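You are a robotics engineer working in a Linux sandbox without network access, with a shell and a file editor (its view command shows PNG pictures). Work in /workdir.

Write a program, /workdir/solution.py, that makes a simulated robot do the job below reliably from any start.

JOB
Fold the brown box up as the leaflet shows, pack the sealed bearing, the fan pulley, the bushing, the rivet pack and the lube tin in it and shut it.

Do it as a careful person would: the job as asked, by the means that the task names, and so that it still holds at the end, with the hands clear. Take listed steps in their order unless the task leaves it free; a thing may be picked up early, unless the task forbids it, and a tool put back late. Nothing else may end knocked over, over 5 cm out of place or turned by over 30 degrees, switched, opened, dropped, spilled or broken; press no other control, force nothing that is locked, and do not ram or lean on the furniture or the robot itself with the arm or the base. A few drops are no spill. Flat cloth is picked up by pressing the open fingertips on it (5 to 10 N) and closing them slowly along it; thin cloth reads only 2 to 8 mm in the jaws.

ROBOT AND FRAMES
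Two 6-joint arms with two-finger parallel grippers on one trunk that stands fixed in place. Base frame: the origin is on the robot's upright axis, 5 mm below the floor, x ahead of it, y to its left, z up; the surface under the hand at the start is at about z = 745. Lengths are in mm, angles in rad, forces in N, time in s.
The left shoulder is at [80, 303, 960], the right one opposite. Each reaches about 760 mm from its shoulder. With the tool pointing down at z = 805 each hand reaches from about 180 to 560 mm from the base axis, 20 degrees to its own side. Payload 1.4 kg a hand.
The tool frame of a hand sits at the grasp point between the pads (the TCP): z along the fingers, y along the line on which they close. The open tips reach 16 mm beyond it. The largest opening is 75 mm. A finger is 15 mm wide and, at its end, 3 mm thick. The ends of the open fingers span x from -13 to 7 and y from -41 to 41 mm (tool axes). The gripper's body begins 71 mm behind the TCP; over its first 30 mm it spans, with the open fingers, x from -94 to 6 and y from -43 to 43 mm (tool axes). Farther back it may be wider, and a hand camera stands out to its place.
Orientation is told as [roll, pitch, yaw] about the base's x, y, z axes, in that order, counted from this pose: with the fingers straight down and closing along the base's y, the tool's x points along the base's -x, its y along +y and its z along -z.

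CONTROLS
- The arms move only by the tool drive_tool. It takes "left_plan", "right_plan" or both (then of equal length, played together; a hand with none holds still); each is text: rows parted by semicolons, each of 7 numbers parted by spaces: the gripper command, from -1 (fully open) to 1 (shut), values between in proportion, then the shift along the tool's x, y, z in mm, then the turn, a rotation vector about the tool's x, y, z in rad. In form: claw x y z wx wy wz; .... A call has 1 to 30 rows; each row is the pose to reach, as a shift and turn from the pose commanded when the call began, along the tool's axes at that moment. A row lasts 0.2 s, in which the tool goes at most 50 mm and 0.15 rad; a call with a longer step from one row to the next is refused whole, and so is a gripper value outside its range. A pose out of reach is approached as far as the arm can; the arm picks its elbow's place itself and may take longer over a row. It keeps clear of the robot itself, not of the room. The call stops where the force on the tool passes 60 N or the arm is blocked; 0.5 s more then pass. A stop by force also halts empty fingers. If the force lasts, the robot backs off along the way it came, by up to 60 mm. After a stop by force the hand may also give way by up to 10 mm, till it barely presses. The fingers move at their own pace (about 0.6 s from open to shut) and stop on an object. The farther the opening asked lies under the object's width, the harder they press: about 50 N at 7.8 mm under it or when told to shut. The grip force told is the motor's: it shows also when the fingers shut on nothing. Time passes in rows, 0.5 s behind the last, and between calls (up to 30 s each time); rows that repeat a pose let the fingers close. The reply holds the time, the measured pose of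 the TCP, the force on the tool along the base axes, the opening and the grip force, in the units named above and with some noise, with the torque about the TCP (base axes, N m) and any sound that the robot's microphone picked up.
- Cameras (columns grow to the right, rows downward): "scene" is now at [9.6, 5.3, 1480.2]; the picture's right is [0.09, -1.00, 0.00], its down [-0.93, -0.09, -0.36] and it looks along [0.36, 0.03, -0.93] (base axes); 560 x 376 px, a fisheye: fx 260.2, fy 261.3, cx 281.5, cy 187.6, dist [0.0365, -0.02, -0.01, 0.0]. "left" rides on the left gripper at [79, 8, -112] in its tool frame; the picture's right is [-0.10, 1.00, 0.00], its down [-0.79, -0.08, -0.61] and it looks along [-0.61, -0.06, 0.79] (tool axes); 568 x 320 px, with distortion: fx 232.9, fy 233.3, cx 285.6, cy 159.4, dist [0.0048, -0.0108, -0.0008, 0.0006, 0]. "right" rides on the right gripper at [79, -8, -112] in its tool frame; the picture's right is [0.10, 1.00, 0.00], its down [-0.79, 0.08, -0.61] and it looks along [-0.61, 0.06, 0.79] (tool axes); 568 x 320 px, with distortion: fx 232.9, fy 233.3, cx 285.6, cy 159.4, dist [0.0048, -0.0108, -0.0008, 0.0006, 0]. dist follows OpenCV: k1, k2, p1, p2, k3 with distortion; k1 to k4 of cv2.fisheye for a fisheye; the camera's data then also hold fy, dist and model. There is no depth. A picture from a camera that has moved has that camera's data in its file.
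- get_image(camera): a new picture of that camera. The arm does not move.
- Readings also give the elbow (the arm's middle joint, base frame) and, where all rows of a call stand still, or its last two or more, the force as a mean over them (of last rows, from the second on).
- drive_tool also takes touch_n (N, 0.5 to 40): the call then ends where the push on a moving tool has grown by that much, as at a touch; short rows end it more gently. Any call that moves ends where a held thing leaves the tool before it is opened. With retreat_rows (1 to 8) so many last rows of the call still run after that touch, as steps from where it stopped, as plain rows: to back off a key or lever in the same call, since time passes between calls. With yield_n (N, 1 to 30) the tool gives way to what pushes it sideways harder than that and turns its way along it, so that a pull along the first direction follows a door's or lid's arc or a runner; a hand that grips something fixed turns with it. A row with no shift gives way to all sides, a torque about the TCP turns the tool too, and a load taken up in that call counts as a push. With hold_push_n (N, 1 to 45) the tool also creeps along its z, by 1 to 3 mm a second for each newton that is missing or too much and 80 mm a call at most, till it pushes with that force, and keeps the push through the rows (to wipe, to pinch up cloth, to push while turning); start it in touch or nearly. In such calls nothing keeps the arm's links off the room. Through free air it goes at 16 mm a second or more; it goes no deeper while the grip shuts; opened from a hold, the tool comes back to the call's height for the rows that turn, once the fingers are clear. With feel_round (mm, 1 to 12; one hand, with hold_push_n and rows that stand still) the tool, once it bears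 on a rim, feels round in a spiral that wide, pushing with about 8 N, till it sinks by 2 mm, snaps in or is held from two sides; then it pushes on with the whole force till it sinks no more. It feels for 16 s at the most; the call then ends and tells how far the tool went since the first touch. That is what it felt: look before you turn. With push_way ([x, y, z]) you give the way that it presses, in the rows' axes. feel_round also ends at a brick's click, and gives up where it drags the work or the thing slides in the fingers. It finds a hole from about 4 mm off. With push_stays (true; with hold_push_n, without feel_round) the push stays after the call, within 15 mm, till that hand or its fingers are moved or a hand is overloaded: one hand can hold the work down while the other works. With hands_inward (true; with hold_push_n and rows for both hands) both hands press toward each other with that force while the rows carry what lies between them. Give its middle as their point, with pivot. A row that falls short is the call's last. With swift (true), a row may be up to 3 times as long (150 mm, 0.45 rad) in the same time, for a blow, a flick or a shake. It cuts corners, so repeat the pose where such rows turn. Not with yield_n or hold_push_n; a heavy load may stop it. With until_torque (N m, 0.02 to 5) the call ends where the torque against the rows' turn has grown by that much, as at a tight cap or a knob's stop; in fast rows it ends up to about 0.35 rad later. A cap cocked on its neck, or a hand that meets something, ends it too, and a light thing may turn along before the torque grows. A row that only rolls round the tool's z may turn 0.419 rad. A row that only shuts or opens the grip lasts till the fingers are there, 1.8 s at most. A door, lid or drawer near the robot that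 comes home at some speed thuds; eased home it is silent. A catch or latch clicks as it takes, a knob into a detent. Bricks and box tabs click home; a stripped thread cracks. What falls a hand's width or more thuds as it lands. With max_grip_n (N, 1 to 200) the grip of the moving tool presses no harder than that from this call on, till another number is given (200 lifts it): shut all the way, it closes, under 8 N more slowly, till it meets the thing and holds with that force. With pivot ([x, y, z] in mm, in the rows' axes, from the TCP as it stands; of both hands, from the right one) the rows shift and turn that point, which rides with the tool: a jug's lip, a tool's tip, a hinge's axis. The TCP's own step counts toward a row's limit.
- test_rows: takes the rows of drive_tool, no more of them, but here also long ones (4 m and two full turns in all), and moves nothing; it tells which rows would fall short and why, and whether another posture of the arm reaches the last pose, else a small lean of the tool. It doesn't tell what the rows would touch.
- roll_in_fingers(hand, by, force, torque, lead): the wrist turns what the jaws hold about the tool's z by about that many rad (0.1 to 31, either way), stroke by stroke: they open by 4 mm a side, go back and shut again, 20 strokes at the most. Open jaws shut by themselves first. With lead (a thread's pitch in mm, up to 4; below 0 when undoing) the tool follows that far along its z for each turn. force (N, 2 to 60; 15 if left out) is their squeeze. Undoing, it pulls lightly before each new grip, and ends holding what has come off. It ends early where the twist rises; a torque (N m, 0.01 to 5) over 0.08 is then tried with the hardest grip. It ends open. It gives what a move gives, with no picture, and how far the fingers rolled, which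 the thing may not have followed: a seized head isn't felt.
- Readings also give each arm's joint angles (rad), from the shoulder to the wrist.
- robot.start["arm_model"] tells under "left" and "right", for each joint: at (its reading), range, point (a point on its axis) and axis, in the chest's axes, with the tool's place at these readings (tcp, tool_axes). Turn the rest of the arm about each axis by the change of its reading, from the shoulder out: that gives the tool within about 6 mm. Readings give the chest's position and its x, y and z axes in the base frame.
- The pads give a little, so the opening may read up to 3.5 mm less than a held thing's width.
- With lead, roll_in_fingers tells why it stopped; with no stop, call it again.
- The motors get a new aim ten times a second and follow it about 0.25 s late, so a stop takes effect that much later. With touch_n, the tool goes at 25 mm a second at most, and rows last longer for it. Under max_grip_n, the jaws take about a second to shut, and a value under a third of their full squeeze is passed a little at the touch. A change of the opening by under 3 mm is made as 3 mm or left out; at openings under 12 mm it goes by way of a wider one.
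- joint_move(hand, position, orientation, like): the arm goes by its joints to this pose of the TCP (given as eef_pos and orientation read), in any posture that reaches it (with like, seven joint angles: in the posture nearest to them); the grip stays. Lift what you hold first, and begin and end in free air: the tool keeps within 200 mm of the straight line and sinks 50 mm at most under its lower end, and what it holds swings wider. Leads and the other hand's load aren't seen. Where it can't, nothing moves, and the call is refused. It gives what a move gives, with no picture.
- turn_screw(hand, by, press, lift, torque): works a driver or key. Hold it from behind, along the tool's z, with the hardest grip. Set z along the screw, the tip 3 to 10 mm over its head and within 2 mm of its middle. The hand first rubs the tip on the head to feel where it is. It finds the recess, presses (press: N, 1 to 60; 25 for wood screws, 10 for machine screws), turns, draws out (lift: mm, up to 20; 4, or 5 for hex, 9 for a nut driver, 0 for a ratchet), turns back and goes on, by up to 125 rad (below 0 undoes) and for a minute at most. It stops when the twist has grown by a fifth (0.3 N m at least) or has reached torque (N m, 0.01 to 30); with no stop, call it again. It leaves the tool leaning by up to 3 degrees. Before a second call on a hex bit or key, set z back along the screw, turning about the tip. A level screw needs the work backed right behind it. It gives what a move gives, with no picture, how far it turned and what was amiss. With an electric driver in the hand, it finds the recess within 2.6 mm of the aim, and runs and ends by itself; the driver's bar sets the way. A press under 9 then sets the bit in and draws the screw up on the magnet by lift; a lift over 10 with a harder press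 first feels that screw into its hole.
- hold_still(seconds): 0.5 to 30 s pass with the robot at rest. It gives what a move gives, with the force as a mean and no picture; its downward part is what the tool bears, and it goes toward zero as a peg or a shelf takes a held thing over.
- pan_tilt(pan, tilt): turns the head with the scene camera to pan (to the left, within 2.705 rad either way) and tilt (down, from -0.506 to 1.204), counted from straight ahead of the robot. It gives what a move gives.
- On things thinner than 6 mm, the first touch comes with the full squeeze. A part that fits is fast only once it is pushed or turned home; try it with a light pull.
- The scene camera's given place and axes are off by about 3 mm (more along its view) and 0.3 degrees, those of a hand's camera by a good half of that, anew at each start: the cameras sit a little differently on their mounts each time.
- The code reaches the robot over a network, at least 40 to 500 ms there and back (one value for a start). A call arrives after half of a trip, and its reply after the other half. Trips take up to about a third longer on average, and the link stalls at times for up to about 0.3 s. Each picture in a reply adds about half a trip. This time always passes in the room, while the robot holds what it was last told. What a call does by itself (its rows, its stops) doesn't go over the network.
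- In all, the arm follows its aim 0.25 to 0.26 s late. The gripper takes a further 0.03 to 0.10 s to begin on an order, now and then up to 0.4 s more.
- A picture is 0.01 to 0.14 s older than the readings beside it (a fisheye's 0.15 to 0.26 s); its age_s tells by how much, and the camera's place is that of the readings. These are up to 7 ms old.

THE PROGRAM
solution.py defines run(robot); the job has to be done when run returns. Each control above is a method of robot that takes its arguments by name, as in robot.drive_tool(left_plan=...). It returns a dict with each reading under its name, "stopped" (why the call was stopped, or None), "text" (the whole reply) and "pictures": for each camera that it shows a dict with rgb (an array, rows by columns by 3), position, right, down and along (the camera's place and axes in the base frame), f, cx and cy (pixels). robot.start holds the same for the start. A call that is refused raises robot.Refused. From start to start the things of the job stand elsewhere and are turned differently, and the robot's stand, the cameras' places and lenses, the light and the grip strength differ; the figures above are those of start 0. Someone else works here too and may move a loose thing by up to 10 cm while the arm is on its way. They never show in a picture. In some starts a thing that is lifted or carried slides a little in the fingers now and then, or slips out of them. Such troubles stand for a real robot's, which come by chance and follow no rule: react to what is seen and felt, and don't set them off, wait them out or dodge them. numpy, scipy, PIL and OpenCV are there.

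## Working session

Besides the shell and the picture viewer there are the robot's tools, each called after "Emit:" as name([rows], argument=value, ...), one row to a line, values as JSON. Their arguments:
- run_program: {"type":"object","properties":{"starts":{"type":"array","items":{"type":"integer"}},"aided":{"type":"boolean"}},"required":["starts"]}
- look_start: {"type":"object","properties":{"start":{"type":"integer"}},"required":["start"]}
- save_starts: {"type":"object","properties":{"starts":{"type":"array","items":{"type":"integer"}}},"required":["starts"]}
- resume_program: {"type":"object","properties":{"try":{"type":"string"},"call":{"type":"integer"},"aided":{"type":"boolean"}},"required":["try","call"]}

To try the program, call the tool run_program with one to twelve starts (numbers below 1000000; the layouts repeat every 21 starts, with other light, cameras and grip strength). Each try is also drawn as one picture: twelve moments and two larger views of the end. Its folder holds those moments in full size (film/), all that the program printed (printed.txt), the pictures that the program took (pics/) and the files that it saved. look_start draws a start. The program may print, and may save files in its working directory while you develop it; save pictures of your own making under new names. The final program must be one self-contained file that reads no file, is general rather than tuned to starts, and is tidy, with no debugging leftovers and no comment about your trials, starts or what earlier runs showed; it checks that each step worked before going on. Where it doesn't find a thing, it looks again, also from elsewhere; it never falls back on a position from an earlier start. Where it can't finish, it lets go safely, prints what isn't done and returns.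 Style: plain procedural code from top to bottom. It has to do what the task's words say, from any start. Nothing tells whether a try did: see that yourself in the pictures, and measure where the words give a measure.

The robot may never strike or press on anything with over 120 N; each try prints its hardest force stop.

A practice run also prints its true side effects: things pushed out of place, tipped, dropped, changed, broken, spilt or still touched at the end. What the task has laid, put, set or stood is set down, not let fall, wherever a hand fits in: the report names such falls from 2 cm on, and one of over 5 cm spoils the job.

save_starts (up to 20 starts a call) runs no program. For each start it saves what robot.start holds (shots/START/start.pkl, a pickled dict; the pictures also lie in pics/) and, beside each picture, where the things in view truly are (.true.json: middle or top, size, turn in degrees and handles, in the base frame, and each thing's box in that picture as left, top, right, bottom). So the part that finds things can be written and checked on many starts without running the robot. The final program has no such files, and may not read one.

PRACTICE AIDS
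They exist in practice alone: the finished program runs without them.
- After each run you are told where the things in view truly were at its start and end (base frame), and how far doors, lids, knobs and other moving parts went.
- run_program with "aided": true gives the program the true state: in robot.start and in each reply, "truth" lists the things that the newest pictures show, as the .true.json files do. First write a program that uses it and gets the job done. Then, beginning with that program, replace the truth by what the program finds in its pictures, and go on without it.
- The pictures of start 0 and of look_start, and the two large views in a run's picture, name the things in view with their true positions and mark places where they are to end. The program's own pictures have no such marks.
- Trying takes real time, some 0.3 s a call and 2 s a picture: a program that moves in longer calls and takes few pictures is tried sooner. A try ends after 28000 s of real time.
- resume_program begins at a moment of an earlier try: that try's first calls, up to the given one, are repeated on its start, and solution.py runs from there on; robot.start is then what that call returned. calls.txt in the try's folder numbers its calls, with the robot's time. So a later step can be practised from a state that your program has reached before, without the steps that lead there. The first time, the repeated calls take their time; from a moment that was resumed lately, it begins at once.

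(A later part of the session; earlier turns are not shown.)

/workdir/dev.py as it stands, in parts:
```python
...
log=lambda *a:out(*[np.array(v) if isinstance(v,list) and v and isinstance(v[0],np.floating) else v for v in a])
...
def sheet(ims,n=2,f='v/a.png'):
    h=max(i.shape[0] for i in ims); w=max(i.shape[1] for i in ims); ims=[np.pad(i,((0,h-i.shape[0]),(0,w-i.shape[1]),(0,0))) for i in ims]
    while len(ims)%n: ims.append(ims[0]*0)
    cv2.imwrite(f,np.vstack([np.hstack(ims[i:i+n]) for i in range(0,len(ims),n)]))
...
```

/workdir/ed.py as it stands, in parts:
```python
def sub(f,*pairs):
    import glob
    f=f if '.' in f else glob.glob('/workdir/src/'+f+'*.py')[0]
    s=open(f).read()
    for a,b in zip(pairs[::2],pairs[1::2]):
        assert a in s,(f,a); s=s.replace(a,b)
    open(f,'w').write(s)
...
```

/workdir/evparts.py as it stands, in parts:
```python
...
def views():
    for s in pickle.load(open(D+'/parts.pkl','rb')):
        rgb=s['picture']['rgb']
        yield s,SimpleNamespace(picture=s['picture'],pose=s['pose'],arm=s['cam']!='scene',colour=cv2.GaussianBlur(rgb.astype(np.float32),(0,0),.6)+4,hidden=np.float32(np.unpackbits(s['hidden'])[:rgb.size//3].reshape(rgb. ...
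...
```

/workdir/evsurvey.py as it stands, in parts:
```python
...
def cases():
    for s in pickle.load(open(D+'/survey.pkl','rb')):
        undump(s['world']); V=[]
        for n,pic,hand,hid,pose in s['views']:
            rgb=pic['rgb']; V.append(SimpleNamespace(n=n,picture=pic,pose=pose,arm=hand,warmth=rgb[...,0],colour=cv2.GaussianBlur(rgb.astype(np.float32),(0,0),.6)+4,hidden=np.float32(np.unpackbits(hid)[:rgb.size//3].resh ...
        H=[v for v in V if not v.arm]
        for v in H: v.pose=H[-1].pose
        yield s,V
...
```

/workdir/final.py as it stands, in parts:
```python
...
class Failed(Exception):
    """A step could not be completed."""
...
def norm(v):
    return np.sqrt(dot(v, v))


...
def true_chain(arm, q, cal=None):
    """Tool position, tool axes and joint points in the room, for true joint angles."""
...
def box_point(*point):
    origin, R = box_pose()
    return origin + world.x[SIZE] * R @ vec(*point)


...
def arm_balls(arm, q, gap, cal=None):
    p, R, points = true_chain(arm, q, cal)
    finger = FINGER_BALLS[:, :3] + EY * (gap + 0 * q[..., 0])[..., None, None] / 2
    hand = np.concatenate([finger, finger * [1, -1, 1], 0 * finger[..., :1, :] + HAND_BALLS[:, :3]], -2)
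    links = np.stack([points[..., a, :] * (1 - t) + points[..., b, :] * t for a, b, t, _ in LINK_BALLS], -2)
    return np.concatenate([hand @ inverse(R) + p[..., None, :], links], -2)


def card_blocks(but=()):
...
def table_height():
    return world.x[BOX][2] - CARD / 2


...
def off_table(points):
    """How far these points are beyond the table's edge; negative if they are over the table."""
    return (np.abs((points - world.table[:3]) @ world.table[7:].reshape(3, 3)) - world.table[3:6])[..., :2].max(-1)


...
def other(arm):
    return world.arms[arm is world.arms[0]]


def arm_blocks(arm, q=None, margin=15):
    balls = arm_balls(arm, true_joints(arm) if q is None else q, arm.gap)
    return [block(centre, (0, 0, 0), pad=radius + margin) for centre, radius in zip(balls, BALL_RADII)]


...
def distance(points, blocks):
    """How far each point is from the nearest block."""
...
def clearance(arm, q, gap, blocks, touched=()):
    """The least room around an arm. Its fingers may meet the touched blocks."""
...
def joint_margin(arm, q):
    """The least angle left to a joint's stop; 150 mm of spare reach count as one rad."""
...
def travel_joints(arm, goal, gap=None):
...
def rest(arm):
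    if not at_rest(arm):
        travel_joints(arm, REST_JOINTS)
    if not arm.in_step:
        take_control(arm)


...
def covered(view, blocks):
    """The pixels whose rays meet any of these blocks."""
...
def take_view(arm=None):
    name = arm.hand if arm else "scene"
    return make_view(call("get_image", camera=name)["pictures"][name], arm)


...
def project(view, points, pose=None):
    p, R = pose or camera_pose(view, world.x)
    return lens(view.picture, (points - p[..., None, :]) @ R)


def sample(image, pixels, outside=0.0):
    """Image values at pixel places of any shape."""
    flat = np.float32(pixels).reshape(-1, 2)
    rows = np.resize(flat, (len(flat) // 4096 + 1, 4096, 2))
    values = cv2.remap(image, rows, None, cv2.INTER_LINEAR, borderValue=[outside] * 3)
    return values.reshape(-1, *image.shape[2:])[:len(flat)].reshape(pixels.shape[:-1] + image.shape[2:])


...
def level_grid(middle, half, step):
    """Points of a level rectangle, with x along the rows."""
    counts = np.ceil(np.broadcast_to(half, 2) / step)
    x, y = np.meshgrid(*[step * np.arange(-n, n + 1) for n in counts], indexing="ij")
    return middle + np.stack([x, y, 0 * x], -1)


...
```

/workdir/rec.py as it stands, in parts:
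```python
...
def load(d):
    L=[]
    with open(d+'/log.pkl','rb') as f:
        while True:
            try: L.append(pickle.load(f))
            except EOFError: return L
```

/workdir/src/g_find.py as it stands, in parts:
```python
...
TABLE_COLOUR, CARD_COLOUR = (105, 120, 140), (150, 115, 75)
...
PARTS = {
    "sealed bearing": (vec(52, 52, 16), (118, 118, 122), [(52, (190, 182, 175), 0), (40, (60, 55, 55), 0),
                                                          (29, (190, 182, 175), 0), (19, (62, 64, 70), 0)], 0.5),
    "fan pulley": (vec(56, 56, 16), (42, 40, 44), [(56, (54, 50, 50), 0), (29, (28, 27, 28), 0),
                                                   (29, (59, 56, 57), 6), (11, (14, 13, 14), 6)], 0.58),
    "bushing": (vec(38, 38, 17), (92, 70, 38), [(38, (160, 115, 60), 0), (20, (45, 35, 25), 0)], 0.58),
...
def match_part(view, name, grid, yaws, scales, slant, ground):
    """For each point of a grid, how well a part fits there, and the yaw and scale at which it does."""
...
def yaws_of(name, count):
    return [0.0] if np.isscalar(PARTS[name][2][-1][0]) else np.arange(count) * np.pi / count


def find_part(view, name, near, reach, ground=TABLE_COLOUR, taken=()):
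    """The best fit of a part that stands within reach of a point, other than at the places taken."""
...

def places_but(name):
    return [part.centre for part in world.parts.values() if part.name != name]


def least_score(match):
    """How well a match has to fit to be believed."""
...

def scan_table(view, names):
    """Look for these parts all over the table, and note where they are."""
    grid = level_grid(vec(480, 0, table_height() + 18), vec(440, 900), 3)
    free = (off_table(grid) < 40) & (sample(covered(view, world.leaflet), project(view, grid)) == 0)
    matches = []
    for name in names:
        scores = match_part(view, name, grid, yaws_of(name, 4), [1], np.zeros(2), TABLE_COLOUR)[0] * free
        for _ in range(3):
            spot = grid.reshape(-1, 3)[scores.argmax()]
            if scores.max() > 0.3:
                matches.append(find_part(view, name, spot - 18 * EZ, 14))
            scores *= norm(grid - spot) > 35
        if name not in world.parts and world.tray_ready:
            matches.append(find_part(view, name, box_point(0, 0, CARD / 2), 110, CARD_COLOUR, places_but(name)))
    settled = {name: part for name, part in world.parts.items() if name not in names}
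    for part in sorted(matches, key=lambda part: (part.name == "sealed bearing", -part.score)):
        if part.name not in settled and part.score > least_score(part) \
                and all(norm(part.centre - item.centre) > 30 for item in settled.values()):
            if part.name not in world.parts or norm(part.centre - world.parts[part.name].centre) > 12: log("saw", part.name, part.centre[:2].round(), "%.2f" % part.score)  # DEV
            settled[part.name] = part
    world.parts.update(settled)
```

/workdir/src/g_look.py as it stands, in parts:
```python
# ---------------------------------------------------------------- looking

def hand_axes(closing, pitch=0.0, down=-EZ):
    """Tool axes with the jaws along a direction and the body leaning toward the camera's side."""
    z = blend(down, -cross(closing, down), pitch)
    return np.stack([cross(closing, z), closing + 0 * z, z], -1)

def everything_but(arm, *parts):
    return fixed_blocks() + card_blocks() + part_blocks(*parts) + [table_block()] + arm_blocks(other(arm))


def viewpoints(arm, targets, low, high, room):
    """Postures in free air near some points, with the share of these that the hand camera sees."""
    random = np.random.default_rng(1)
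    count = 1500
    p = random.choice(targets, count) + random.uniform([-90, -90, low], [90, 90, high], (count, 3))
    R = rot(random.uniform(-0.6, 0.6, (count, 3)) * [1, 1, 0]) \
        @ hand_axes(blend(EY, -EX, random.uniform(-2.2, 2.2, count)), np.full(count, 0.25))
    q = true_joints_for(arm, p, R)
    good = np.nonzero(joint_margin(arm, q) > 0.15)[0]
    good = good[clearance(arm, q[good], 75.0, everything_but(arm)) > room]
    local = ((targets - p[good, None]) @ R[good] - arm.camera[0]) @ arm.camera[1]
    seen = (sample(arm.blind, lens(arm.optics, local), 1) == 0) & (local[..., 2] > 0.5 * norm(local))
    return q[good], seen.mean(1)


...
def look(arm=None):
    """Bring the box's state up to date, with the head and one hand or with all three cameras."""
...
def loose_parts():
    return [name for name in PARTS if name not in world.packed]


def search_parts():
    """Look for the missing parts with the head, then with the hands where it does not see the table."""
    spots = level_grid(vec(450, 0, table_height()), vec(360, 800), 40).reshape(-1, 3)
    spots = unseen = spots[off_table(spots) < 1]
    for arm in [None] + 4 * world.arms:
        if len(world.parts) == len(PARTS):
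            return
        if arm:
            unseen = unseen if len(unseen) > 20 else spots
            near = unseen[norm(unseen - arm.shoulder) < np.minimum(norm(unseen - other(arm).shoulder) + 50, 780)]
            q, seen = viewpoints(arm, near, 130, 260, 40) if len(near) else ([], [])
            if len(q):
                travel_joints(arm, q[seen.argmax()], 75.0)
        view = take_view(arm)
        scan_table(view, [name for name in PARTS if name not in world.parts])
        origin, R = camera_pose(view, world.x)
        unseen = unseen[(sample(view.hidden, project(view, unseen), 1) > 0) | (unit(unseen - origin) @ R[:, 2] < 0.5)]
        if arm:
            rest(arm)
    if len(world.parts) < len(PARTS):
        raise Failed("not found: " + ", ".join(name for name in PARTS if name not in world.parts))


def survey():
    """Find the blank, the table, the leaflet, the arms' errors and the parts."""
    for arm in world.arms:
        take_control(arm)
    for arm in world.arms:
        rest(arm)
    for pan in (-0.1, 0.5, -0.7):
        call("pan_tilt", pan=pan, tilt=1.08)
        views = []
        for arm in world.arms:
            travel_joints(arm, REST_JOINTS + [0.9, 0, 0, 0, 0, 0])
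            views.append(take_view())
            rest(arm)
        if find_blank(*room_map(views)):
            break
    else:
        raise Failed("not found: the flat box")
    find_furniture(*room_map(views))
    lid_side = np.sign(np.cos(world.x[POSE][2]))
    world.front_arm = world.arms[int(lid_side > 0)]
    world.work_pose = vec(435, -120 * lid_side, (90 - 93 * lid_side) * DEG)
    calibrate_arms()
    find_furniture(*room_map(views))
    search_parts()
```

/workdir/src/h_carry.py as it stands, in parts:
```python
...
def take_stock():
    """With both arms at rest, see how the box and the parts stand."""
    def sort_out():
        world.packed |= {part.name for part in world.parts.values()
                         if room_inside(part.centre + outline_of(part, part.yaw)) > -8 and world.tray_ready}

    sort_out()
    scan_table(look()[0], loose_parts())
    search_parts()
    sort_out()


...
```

View /workdir/v/a.png

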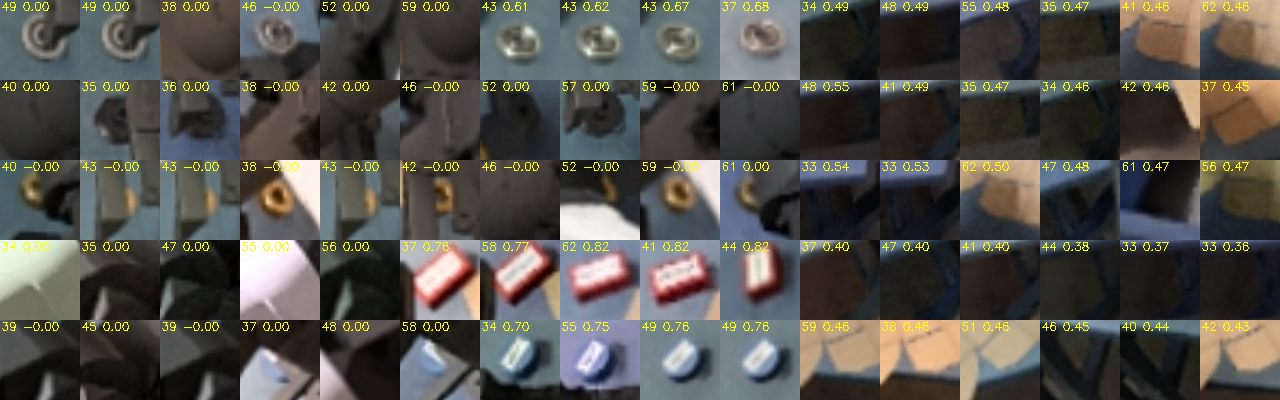

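```bash
cd /workdir && cat src/e_move.py; sed -n 1,135p src/b_arm.py | grep -n "REST_JOINTS\|^def " ; grep -n "^def \|^[A-Z_]* = " src/d_room.py; sed -n '/^def arm_blocks/,/^def /p' src/d_room.py
```

```text
# ---------------------------------------------------------------- motion

REST_JOINTS = vec(-0.15, -0.45, 2.25, 1.25, np.pi / 2, 0)


def call(name, **arguments):
    reply = getattr(world.robot, name)(**arguments)
    if "left_eef_pos" in reply:
        for arm in world.arms:
            read_arm(arm, reply)
    world.clicks += str(reply.get("heard")).count("click")
    world.last = reply  # DEV
    note_truth(reply)  # DEV
    [log("HEARD", line) for line in reply["text"].split("\n") if re.search("sound|hear|click|thud", line)]  # DEV
    return reply


def friction_lead(arm, load, way):
    """How far the command has to run ahead for each joint to move the given way."""
    learnt = np.where(way > 0, arm.extra[0], arm.extra[1])
    return way * (FRICTION + LOAD_FRICTION * np.abs(load)) + learnt


def plan_commands(arm, joints, gaps, forces):
    """Joint commands that allow for friction, sag and the force to be exerted."""
    weight, push = joint_loads(arm, joints, forces)
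    push = push / np.maximum(strain(arm, joints, push), 1)[:, None]
    at, way, run, ways = true_joints(arm), arm.way, np.zeros(6), []
    for q, rising in zip(joints, np.diff(norm(push), prepend=np.inf) > 0.5):
        moving = np.abs(q - at) > 0.0015
        run = np.where(moving, np.where(np.sign(q - at) == way, run, 0) + np.abs(q - at), run)
        way = np.where(moving, np.sign(q - at), 0 if rising else way)
        at = np.where(moving, q, at)
        ways.append(way)
    lead = friction_lead(arm, weight + push, np.array(ways)) + push / STIFFNESS
    read = joints - joint_error(world.x[arm.cal], weight + STIFFNESS * lead)
    low = np.maximum(arm.limits[:, 0] + 0.01, [-3, -3, FOREARM_BEND + 0.1, -3, 0, -3])
    commands = np.c_[np.clip(read + lead, low, arm.limits[:, 1] - 0.01), gaps]
    return SimpleNamespace(commands=commands, way=way, run=run, read=read[-1])


def send_rows(arms, commands, **options):
    """Play joint commands (rows by arms by 7) in one call; returns how many of them were played."""
    plans = {}
    for k, arm in enumerate(arms):
        (p0, R0), (p, R) = chain(arm, arm.command)[:2], chain(arm, commands[:, k, :6])[:2]
        rows = np.c_[np.clip(1 - commands[:, k, 6] / 37.5, -1, 1), (p - p0) @ R0, rotvec(R0.T @ R)]
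        plans[arm.hand + "_plan"] = ";".join(" ".join("%.5f" % v for v in row) for row in rows)
    reply = call("drive_tool", **plans, **options)
    why = reply["stopped"] or " ".join(reply[key] for key in reply if "out of reach" in key)
    row = re.search(r"row (\d+)", why)
    played = min(int(row[1]), len(commands)) if row else len(commands)
    for k, arm in enumerate(arms):
        arm.command, arm.gap = commands[played - 1, k, :6], commands[played - 1, k, 6]
        arm.in_step &= not why
    why and log("CUT", why)  # DEV
    if reply["stopped"] or re.search(r"short by \d\d", why):
        recover(arms, reply["stopped"])
    return played if reply["stopped"] else len(commands)


def wait(seconds):
    stopped = call("hold_still", seconds=seconds)["stopped"]
    if stopped:
        recover(world.arms, stopped)


def recover(arms, stopped):
    """Take up the commands again after a call was cut short; only the loss of a touch is harmless."""
    harmful = stopped and ("left the tool" not in stopped or any(arm.load for arm in arms))
    reply = call("hold_still", seconds=1)
    for arm in world.arms if harmful else arms:
        recover_command(arm, reply)
    if harmful:
        raise Failed("a move was cut short: " + stopped)


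def recover_command(arm, reply):
    """After a stop, work out the pose that the robot now aims at from the force that it reads."""
    p, _, points, axes = chain(arm, arm.q)
    torque = 1e-3 * cross(axes, p - points) @ reply[arm.hand + "_contact_force"] \
        + axes @ reply[arm.hand + "_wrist_torque"]
    arm.command, arm.in_step = arm.q - torque / STIFFNESS, False
    arm.aim = here(arm)


def send_commands(arms, commands, **options):
    """Play joint commands, with as many rows between them and in as many calls as it takes."""
    while len(commands):
        knots = np.concatenate([[[np.r_[arm.command, arm.gap] for arm in arms]], commands])
        size = np.abs(np.diff(knots[..., :6], axis=0)).max((1, 2)) / 0.2
        for k, arm in enumerate(arms):
            p, R = chain(arm, knots[:, k, :6])[:2]
            size = np.maximum.reduce([size, norm(np.diff(p, axis=0)) / 47,
                                      norm(rotvec(inverse(R[:-1]) @ R[1:])) / 0.142])
        rows = np.concatenate([np.linspace(a, b, int(s) + 2)[1:] for a, b, s in zip(knots, knots[1:], size)])
        commands = rows[send_rows(arms, rows[:30], **options):]


def play_joints(tracks, hold=0, free=False, **options):
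    """Follow (arm, joints, gaps, forces) tracks together. Free moves also teach the joint friction."""
    arms = [track[0] for track in tracks]
    plans = [plan_commands(*track) for track in tracks]
    rows = np.arange(max(len(plan.commands) for plan in plans) + hold)
    send_commands(arms, np.stack([plan.commands.take(rows, 0, mode="clip") for plan in plans], 1), **options)
    for arm, plan in zip(arms, plans):
        arm.way = plan.way
        if free and arm.in_step:
            change = 0.4 * np.clip(plan.read - arm.q, -0.02, 0.02) * (plan.run > 0.03)
            arm.extra = arm.extra + [change * (plan.way > 0), change * (plan.way < 0)]


def track(arm, path):
    p, R, gaps, forces = (values[0] for values in stack([path]))
    joints = true_joints_for(arm, p, R)
    if joint_margin(arm, joints).min() < -0.2:
        raise Failed("a pose is out of the %s arm's reach" % arm.hand)
    return arm, joints, gaps, forces


def play(arm, path, **options):
    """Follow a path of (position, axes, gap, force) points, one every 0.2 s."""
    play_joints([track(arm, path)], **options)
    arm.aim = path[-1]


def place(point, R, tool, gap, force=np.zeros(3)):
    """The path point that has this point of the tool at that point of the room."""
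    return point - R @ tool, R, gap, np.r_[force, tool]


def between(start, end, count):
    turning = rotvec(end[1] @ start[1].T)
    shares = np.arange(1, count + 1) / count
    gaps = start[2] + (end[2] - start[2]) * shares
    gaps *= (gaps > 12) | (end[2] > 0)                  # the jaws skip small orders, so they are shut in one step
    return [(start[0] + (end[0] - start[0]) * t, rot(turning * t) @ start[1], gap, start[3] + (end[3] - start[3]) * t)
            for t, gap in zip(shares, gaps)]


def through(start, points, step):
    """A path from a start (left out) through the points, in steps of about this length."""
    path = [start]
    for end in points:
        last = path[-1]
        size = max(norm(end[0] - last[0]), 80 * norm(rotvec(end[1] @ last[1].T))) / step
        path += between(last, end, int(max(size, norm(end[3][:3] - last[3][:3]) / 9)) + 1)
    return path[1:]


def here(arm):
    return (*tool_pose(arm), arm.gap, NO_FORCE)


def lag(arm, point):
    """How far the tool's working spot is from where a path point has it."""
    return point[0] + point[1] @ point[3][3:] - tool_point(arm, point[3][3:])


def shifted(point, shift, gap=None):
    return point[0] + shift, point[1], point[2] if gap is None else gap, np.r_[0, 0, 0, point[3][3:]]


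def move(arm, *points, step=15.0, **options):
    play(arm, through(arm.aim, points, step), **options)


def grip(arm, gap, force):
    """Work the fingers alone; returns the opening that they come to."""
    rows = np.array([[np.r_[arm.command, gap]]] * 5)
    rows[0, 0, 5] -= 0.008 * (arm.way[5] or 1)          # a row that moves does not wait for the jaws
    send_rows([arm], rows, max_grip_n=force)
    arm.aim = (*arm.aim[:2], gap, arm.aim[3])
    return arm.read_gap


def joint_line(knots, step):
    return np.concatenate([np.linspace(a, b, int(np.abs(b - a).max() / step) + 2)[1:]
                           for a, b in zip(knots, knots[1:])])


def find_route(arm, start, goal, gap, blocks):
    """Joint-space corners of a clear route; near its ends it may pass as close as they lie."""
    ends = np.array([start, goal])
    room, tips = clearance(arm, ends, gap, blocks), true_chain(arm, ends)[0]

    def clear(a, b):
        q = joint_line([a, b], 0.04)
        away = norm(true_chain(arm, q)[0][:, None] - tips)
        wanted = np.minimum((np.minimum(room, 12) - 4 + 0.2 * away).min(1), 25)
        return (clearance(arm, q, gap, blocks) > wanted).all()

    if clear(start, goal):
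        return [start, goal]
    lifts = [np.zeros(6), vec(0, -0.2, 0.05, 0.1, 0, 0), vec(0, -0.45, 0.15, 0.15, 0, 0)]
    firsts, lasts = ([q for q in (np.clip(end + lift, *(arm.limits + [0.15, -0.15]).T) for lift in lifts)
                      if clear(end, q)] for end in ends)
    random = np.random.default_rng(0)
    for spread in (0, 0.2, 0.4, 0.7):
        vias = start + (goal - start) * random.uniform(0.2, 0.8, (60, 1)) \
            + spread * (random.normal(size=(60, 6)) - [0, 1.2, 0, 0, 0, 0])
        vias = vias[(joint_margin(arm, vias) > 0.1) & (clearance(arm, vias, gap, blocks) > 30)]
        middles = [[q] for q in sorted(vias, key=lambda q: norm(q - ends).sum())[:12]] if spread else [[]]
        for middle, first, last in product(middles, firsts, lasts):
            knots = [first] + middle + [last]
            if all(clear(a, b) for a, b in zip(knots, knots[1:])):
                return [start] + knots + [goal]
    raise Failed("the %s arm has no clear route" % arm.hand)


def travel_joints(arm, goal, gap=None):
    gap = arm.gap if gap is None else gap
    route = find_route(arm, true_joints(arm), goal, max(gap, arm.read_gap), everything_but(arm))
    joints = joint_line(route, 0.01)
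    p, R = true_chain(arm, joints)[:2]
    steps = np.maximum.reduce([norm(np.diff(p, axis=0)) / 40, np.abs(np.diff(joints, axis=0)).max(1) / 0.16,
                               norm(np.diff(R, axis=0).reshape(-1, 9)) / 0.17])
    rows = np.r_[np.nonzero(np.diff(np.floor(np.r_[0, np.cumsum(steps)] + 0.5)))[0], -1]
    play_joints([(arm, joints[rows], np.full(len(rows), gap), NO_FORCE)], hold=1, free=True)
    arm.aim = (p[-1], R[-1], gap, NO_FORCE)


def travel(arm, point):
    """Go to a point in free air by a clear route."""
    travel_joints(arm, true_joints_for(arm, *point[:2]), point[2])
    if not arm.in_step:
        take_control(arm)
        move(arm, shifted(point, 0), hold=1)


def at_rest(arm):
    return np.abs(true_joints(arm) - REST_JOINTS).max() < 0.15


def rest(arm):
    if not at_rest(arm):
        travel_joints(arm, REST_JOINTS)
    if not arm.in_step:
        take_control(arm)


def take_control(arm):
    """Make the robot's own idea of the commanded pose known, by commanding the present one."""
    p, R = arm.read_p + 5 * EZ, arm.read_R
    call("joint_move", hand=arm.hand, position=p.tolist(), like=np.insert(arm.q, 2, 0).tolist(),
         orientation=Rotation.from_matrix(R @ TOOL_DOWN).as_euler("xyz").tolist())
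    arm.command, arm.in_step = solve_joints(arm, p, R), True
    arm.aim = here(arm)


22:def make_arm(start, hand, first_index):
35:def chain(arm, q):
54:def solve_joints(arm, p, R):
74:def joint_loads(arm, q, force=NO_FORCE):
85:def strain(arm, q, push):
91:def joint_error(cal, torque):
96:def true_chain(arm, q, cal=None):
105:def true_joints_for(arm, p, R):
111:def motor_torque(arm):
115:def true_joints(arm):
119:def tool_pose(arm):
123:def tool_point(arm, point):
128:def read_arm(arm, reply):
4:FINGER_BALLS = vec((1, 2, 11, 5), (1, 5, -8, 6), (-20, 5, -10, 6), (-2, 9, -32, 9), (-22, 9, -32, 9),
6:HAND_BALLS = vec(*[(x, y, -89, 20) for x in (-13, -44, -75) for y in (-24, 24)],
8:LINK_BALLS = [(5, 5, 0, 38), (4, 4, 0, 38), (3, 4, 0.5, 40), (3, 3, 0, 42), (2, 3, 0.75, 48), (2, 3, 0.5, 55),
10:FINGER_COUNT = 2 * len(FINGER_BALLS)
11:BALL_RADII = np.r_[FINGER_BALLS[:, 3], FINGER_BALLS[:, 3], HAND_BALLS[:, 3], vec(*LINK_BALLS)[:, 3]]
13:GUARD_RADII = BALL_RADII + np.r_[np.full(FINGER_COUNT + 8, 8), -80, -80, 10, 0, 0, 10, 25, 30, 30, 25, 10]
16:def block(centre, half, R=np.eye(3), pad=0.0):
20:PLINTH = block((0, 0, 820), (160, 410, 73))
21:BODY_BLOCKS = [block((0, 0, 700), (160, 422, 193), pad=8), block((0, 0, 1200), (60, 70, 400), pad=20)]
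24:def arm_balls(arm, q, gap, cal=None):
32:def card_blocks(but=()):
42:def flat_panels():
46:def table_height():
50:def table_block():
54:def off_table(points):
59:def part_blocks(*but):
67:def fixed_blocks():
71:def other(arm):
75:def arm_blocks(arm, q=None, margin=15):
80:def guard_blocks(arm, q, gap, force):
85:def distance(points, blocks):
96:def clearance(arm, q, gap, blocks, touched=()):
106:def joint_margin(arm, q):
116:def stack(paths):
121:def joint_ease(arm, q):
127:def rate(arm, keys, costs, blocks, touched, guarded, keep=60):
153:def ranked(options, keys_of, cost_of, arms=None, blocks=(), touched=None, guarded=(), count=1):
164:def choose(what, *arguments, **options):
def arm_blocks(arm, q=None, margin=15):
    balls = arm_balls(arm, true_joints(arm) if q is None else q, arm.gap)
    return [block(centre, (0, 0, 0), pad=radius + margin) for centre, radius in zip(balls, BALL_RADII)]


def guard_blocks(arm, q, gap, force):
```

```bash
cd /workdir && cat > t11.py <<'E'
from evsurvey import *
for s,V in cases():
    if s['run']=='089_start59': break
v=[x for x in V if not x.arm][-1]
grid=level_grid(vec(500,0,table_height()),vec(350,900),10)
ims=[]
for d in ([0,0,0],[.9,0,0],[-.5,0,0],[-.8,0,0],[0,-.5,.2],[-.4,-.5,.1],[-.3,-.8,.0],[0,-.9,.3],[-.6,0.4,-.5]):
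    q=REST_JOINTS+np.r_[d,0,0,0]; q[3]-=0
    blocks=[b for a in world.arms for b in arm_blocks(a,q,7)]
    h=sample(dev.covered(v,blocks+[PLINTH]),dev.project(v,grid),1)
    im=cv2.resize(np.uint8(255-150*h[::-1,::-1]),None,fx=3,fy=3); im=cv2.cvtColor(im,8)
    for s2 in pickle.load(open('survey.pkl','rb')):
        for c in s2['T'].values(): cv2.circle(im,(int((900-c[1])*.3),int((850-c[0])*.3)),3,(0,0,255),-1)
    a=world.arms[0]
    cv2.putText(im,str(d),(3,14),0,.5,(255,0,0)); ims.append(im)
    B=arm_balls(a,q,75.)
    print(d,true_chain(a,q)[0],joint_margin(a,q).round(2),clearance(a,q,75.,BODY_BLOCKS).round(),B.min(0),B.max(0))
sheet(ims,3)
E
OMP_NUM_THREADS=1 python t11.py
```

```text
[0, 0, 0] [190.9 321.2 959.1] 0.12 45.0 [-40.4 267.4 947.9] [ 273.7  386.2 1202.7]
[0.9, 0, 0] [156.1 208.6 958.6] 0.12 41.0 [-16.  118.6 947.2] [ 246.   365.8 1202.2]
[-0.5, 0, 0] [164.8 383.  958.6] 0.12 41.0 [-22.1 243.8 947.2] [ 255.3  471.  1202.2]
[-0.8, 0, 0] [135.8 411.2 958.2] 0.12 42.0 [ -1.8 224.  946.6] [ 221.8  502.8 1201.6]
[0, -0.5, 0.2] [152.3 315.4 953.2] -0.38 33.0 [-137.9  258.9  942.5] [ 207.3  376.6 1191.3]
[-0.4, -0.5, 0.1] [151.3 359.  983. ] -0.38 62.0 [-111.4  199.3  972.5] [ 211.9  426.2 1214.7]
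[-0.3, -0.8, 0.0] [ 148.   345.6 1042.1] -0.68 57.0 [-151.9  200.7 1008.2] [ 172.4  394.3 1225.2]
[0, -0.9, 0.3] [144.4 314.1 950.6] -0.78 29.0 [-178.9  255.3  941.4] [ 170.3  371.  1162. ]
[-0.6, 0.4, -0.5] [ 246.4  478.2 1009.9] 0.24 130.0 [ 58.  305.8 998.5] [ 330.7  563.1 1254.2]
```

View /workdir/v/a.png

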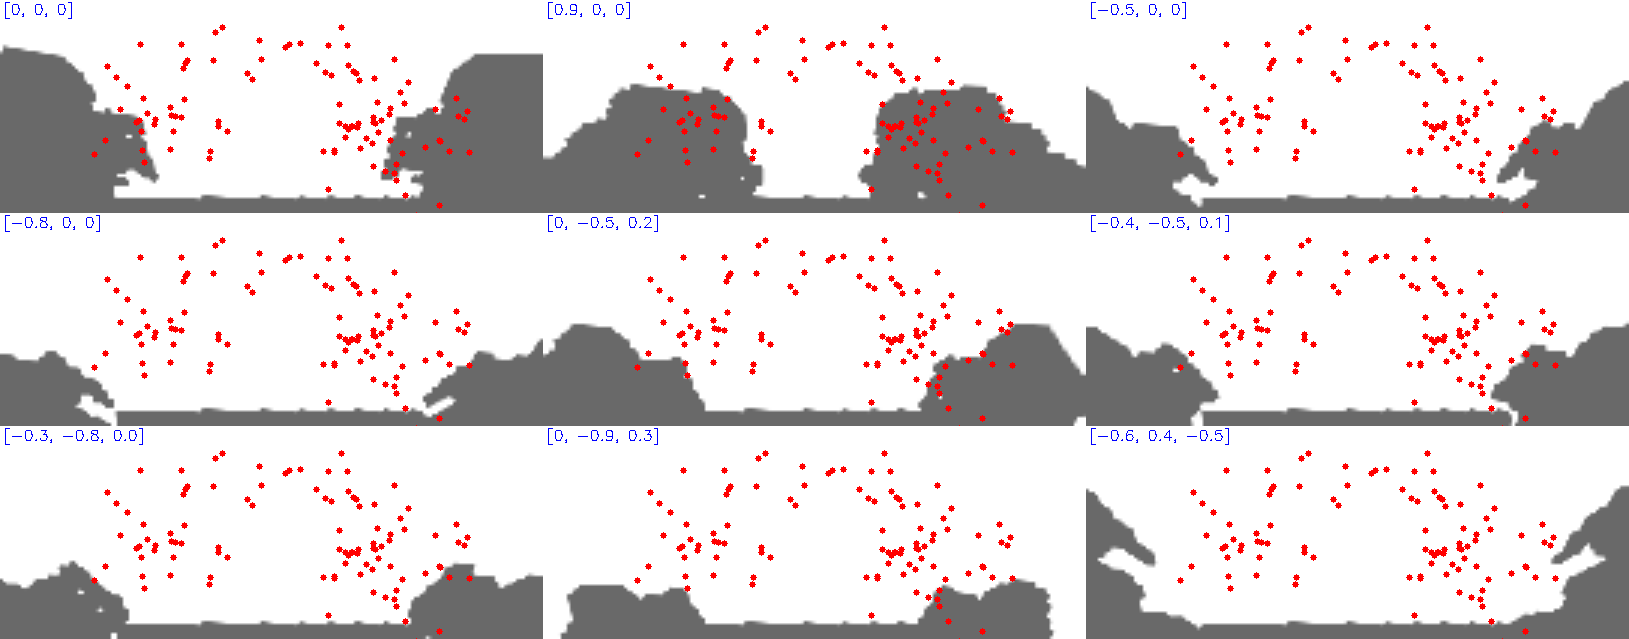

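```bash
cd /workdir && cat ed.py && cat > /tmp/e.py <<'E'
from ed import *
s=open('src/g_find.py').read()
i=s.index('def scan_table')
s=s[:i]+'''def scan_table(view, names):
    """The credible matches of these parts all over the table, away from the other parts."""
    grid = level_grid(vec(480, 0, table_height() + 18), vec(440, 900), 3)
    free = (off_table(grid) < 20) & (sample(covered(view, world.leaflet), project(view, grid)) == 0)
    matches = []
    for name in names:
        scores = match_part(view, name, grid, yaws_of(name, 4), [1], np.zeros(2), TABLE_COLOUR)[0] * free
        for _ in range(3):
            spot = grid.reshape(-1, 3)[scores.argmax()]
            if scores.max() > 0.3:
                matches.append(find_part(view, name, spot - 18 * EZ, 14))
            scores *= norm(grid - spot) > 35
        if name not in world.parts and world.tray_ready:
            matches.append(find_part(view, name, box_point(0, 0, CARD / 2), 110, CARD_COLOUR, places_but(name)))
    return [match for match in matches if match.score > least_score(match)
            and all(norm(match.centre - place) > 30 for place in places_but(*names))]


def best_set(matches):
    """The best choice among these matches in which no part and no place occurs twice."""
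    if not matches:
        return []
    first = max(matches, key=lambda match: match.score)
    shared = [(match.name == first.name) + int(norm(match.centre - first.centre) < 30) for match in matches]
    beside, instead = ([match for match, count in zip(matches, shared) if count < most] for most in (1, 2))
    return max([first] + best_set(beside), best_set(instead), key=lambda choice: sum(match.score for match in choice))


def note_parts(matches):
    for part in matches:
        if part.name not in world.parts or norm(part.centre - world.parts[part.name].centre) > 12: log("saw", part.name, part.centre[:2].round(), "%.2f" % part.score)  # DEV
        world.parts[part.name] = part
'''
open('src/g_find.py','w').write(s)
sub('g_find','''def places_but(name):
    return [part.centre for part in world.parts.values() if part.name != name]''','''def places_but(*names):
    return [part.centre for part in world.parts.values() if part.name not in names]''')
sub('h_carry','scan_table(look()[0], loose_parts())','note_parts(best_set(scan_table(look()[0], loose_parts())))')
s=open('src/g_look.py').read()
i=s.index('def search_parts'); j=s.index('def survey')
s=s[:i]+'''def view_past(arm, swings):
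    """The head's view with a resting arm swung aside by the first of these angles that there is room for."""
    postures = REST_JOINTS + np.outer(swings, np.eye(6)[0])
    for q in postures[clearance(arm, postures, 75.0, everything_but(arm)) > 30][:1]:
        travel_joints(arm, q)
    view = take_view()
    rest(arm)
    return view


def view_of(arm, spots):
    """A hand's view of as many of these spots on its side as it can take in."""
    near = spots[norm(spots - arm.shoulder) < np.minimum(norm(spots - other(arm).shoulder) + 50, 780)]
    q, seen = viewpoints(arm, near, 130, 260, 40, CLOSE_VIEW) if len(near) else ([], [])
    if len(q):
        travel_joints(arm, q[seen.argmax()], 75.0)
    view = take_view(arm)
    rest(arm)
    return view


def search_parts():
    """Look for the missing parts with the head, then with the hands where it does not see the table."""
    missing, matches = [name for name in PARTS if name not in world.parts], []
    spots = level_grid(vec(450, 0, table_height()), vec(360, 800), 40).reshape(-1, 3)
    spots = unseen = spots[(off_table(spots) < 1) & (distance(spots, card_blocks()) > 10)]
    for count, arm in enumerate([None] + 6 * world.arms if missing else []):
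        view = view_of(arm, unseen) if count > 2 else view_past(arm, (-1.2, -0.8, -0.4)) if arm else take_view()
        matches += scan_table(view, missing)
        if len(best_set(matches)) == len(missing):
            break
        unseen = unseen[(sample(view.hidden + covered(view, card_blocks()), project(view, unseen), 1) > 0)
                        | (norm(unseen - view.position) > (CLOSE_VIEW if view.arm else np.inf))]
        unseen = spots if count == 4 else unseen
    note_parts(best_set(matches))
    if len(world.parts) < len(PARTS):
        raise Failed("not found: " + ", ".join(name for name in PARTS if name not in world.parts))


'''+s[j:]
open('src/g_look.py','w').write(s)
sub('g_look','''        views = []
        for arm in world.arms:
            travel_joints(arm, REST_JOINTS + [0.9, 0, 0, 0, 0, 0])
            views.append(take_view())
            rest(arm)
''','''        views = [view_past(arm, [0.9]) for arm in world.arms]
''','def viewpoints(arm, targets, low, high, room):','def viewpoints(arm, targets, low, high, room, reach=np.inf):',
'''    return q[good], seen.mean(1)''','''    return q[good], (seen & (norm(local) < reach)).mean(1)''',
'''# ---------------------------------------------------------------- looking

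''','''# ---------------------------------------------------------------- looking

CLOSE_VIEW = 480                # the distance up to which a hand camera tells the parts apart


''')
E
PYTHONPATH=. python /tmp/e.py; cat > t12.py <<'E'
from evsurvey import *
dev.log=lambda *a:0
for s,V in cases():
    world.parts={}; world.mistakes=[]; M=[]; k=0
    for v in V:
        M+=dev.scan_table(v,list(PARTS)); k+=1
        if len(dev.best_set(M))==5: break
    B=dev.best_set(M)
    print(s['run'],k,len(V),len(M),[(m.name,round(float(m.score),2),int(norm((m.centre-s['T'][m.name])[:2]))) for m in B if norm((m.centre-s['T'][m.name])[:2])>12],len(B))
E
OMP_NUM_THREADS=1 python t12.py
```

```text
def sub(f,*pairs):
    import glob
    f=f if '.' in f else glob.glob('/workdir/src/'+f+'*.py')[0]
    s=open(f).read()
    for a,b in zip(pairs[::2],pairs[1::2]):
        assert a in s,(f,a); s=s.replace(a,b)
    open(f,'w').write(s)
def cut(f,a,b,new):
    """replace from a up to (not including) b"""
    import glob
    f=f if '.' in f else glob.glob('/workdir/src/'+f+'*.py')[0]
    s=open(f).read(); i=s.index(a); j=s.index(b,i+1) if b else len(s)
    open(f,'w').write(s[:i]+new+s[j:])
047_start40 11 11 16 [] 3
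048_start34 4 6 14 [] 5
049_start39 4 4 14 [] 5
049_start43 5 8 11 [] 5
049_start45 4 4 12 [('lube tin', 0.68, 12)] 5
049_start49 6 11 18 [] 5
066_start32 2 3 11 [] 5
066_start33 2 3 8 [] 5
066_start39 4 4 14 [] 5
066_start43 5 8 11 [] 5
066_start49 5 11 11 [] 5
067_start33 2 3 8 [] 5
067_start35 5 5 14 [] 5
067_start36 6 6 19 [('fan pulley', 0.62, 27)] 5
067_start37 6 6 18 [] 5
067_start38 5 5 9 [] 5
067_start41 1 3 6 [] 5
067_start43 5 5 10 [] 5
069_start42 5 5 9 [] 5
069_start44 1 3 7 [] 5
069_start46 5 5 9 [] 5
069_start47 4 4 15 [] 5
069_start48 4 4 14 [] 5
069_start51 2 3 12 [] 5
069_start52 7 7 11 [] 5
069_start55 4 4 18 [] 5
089_start56 5 11 16 [] 5
089_start57 5 9 18 [('rivet pack', 0.87, 12), ('fan pulley', 0.75, 12)] 5
089_start58 4 4 15 [] 5
089_start59 11 11 18 [] 4
089_start61 6 6 12 [('bushing', 0.71, 21)] 5
089_start62 1 3 7 [] 5
```

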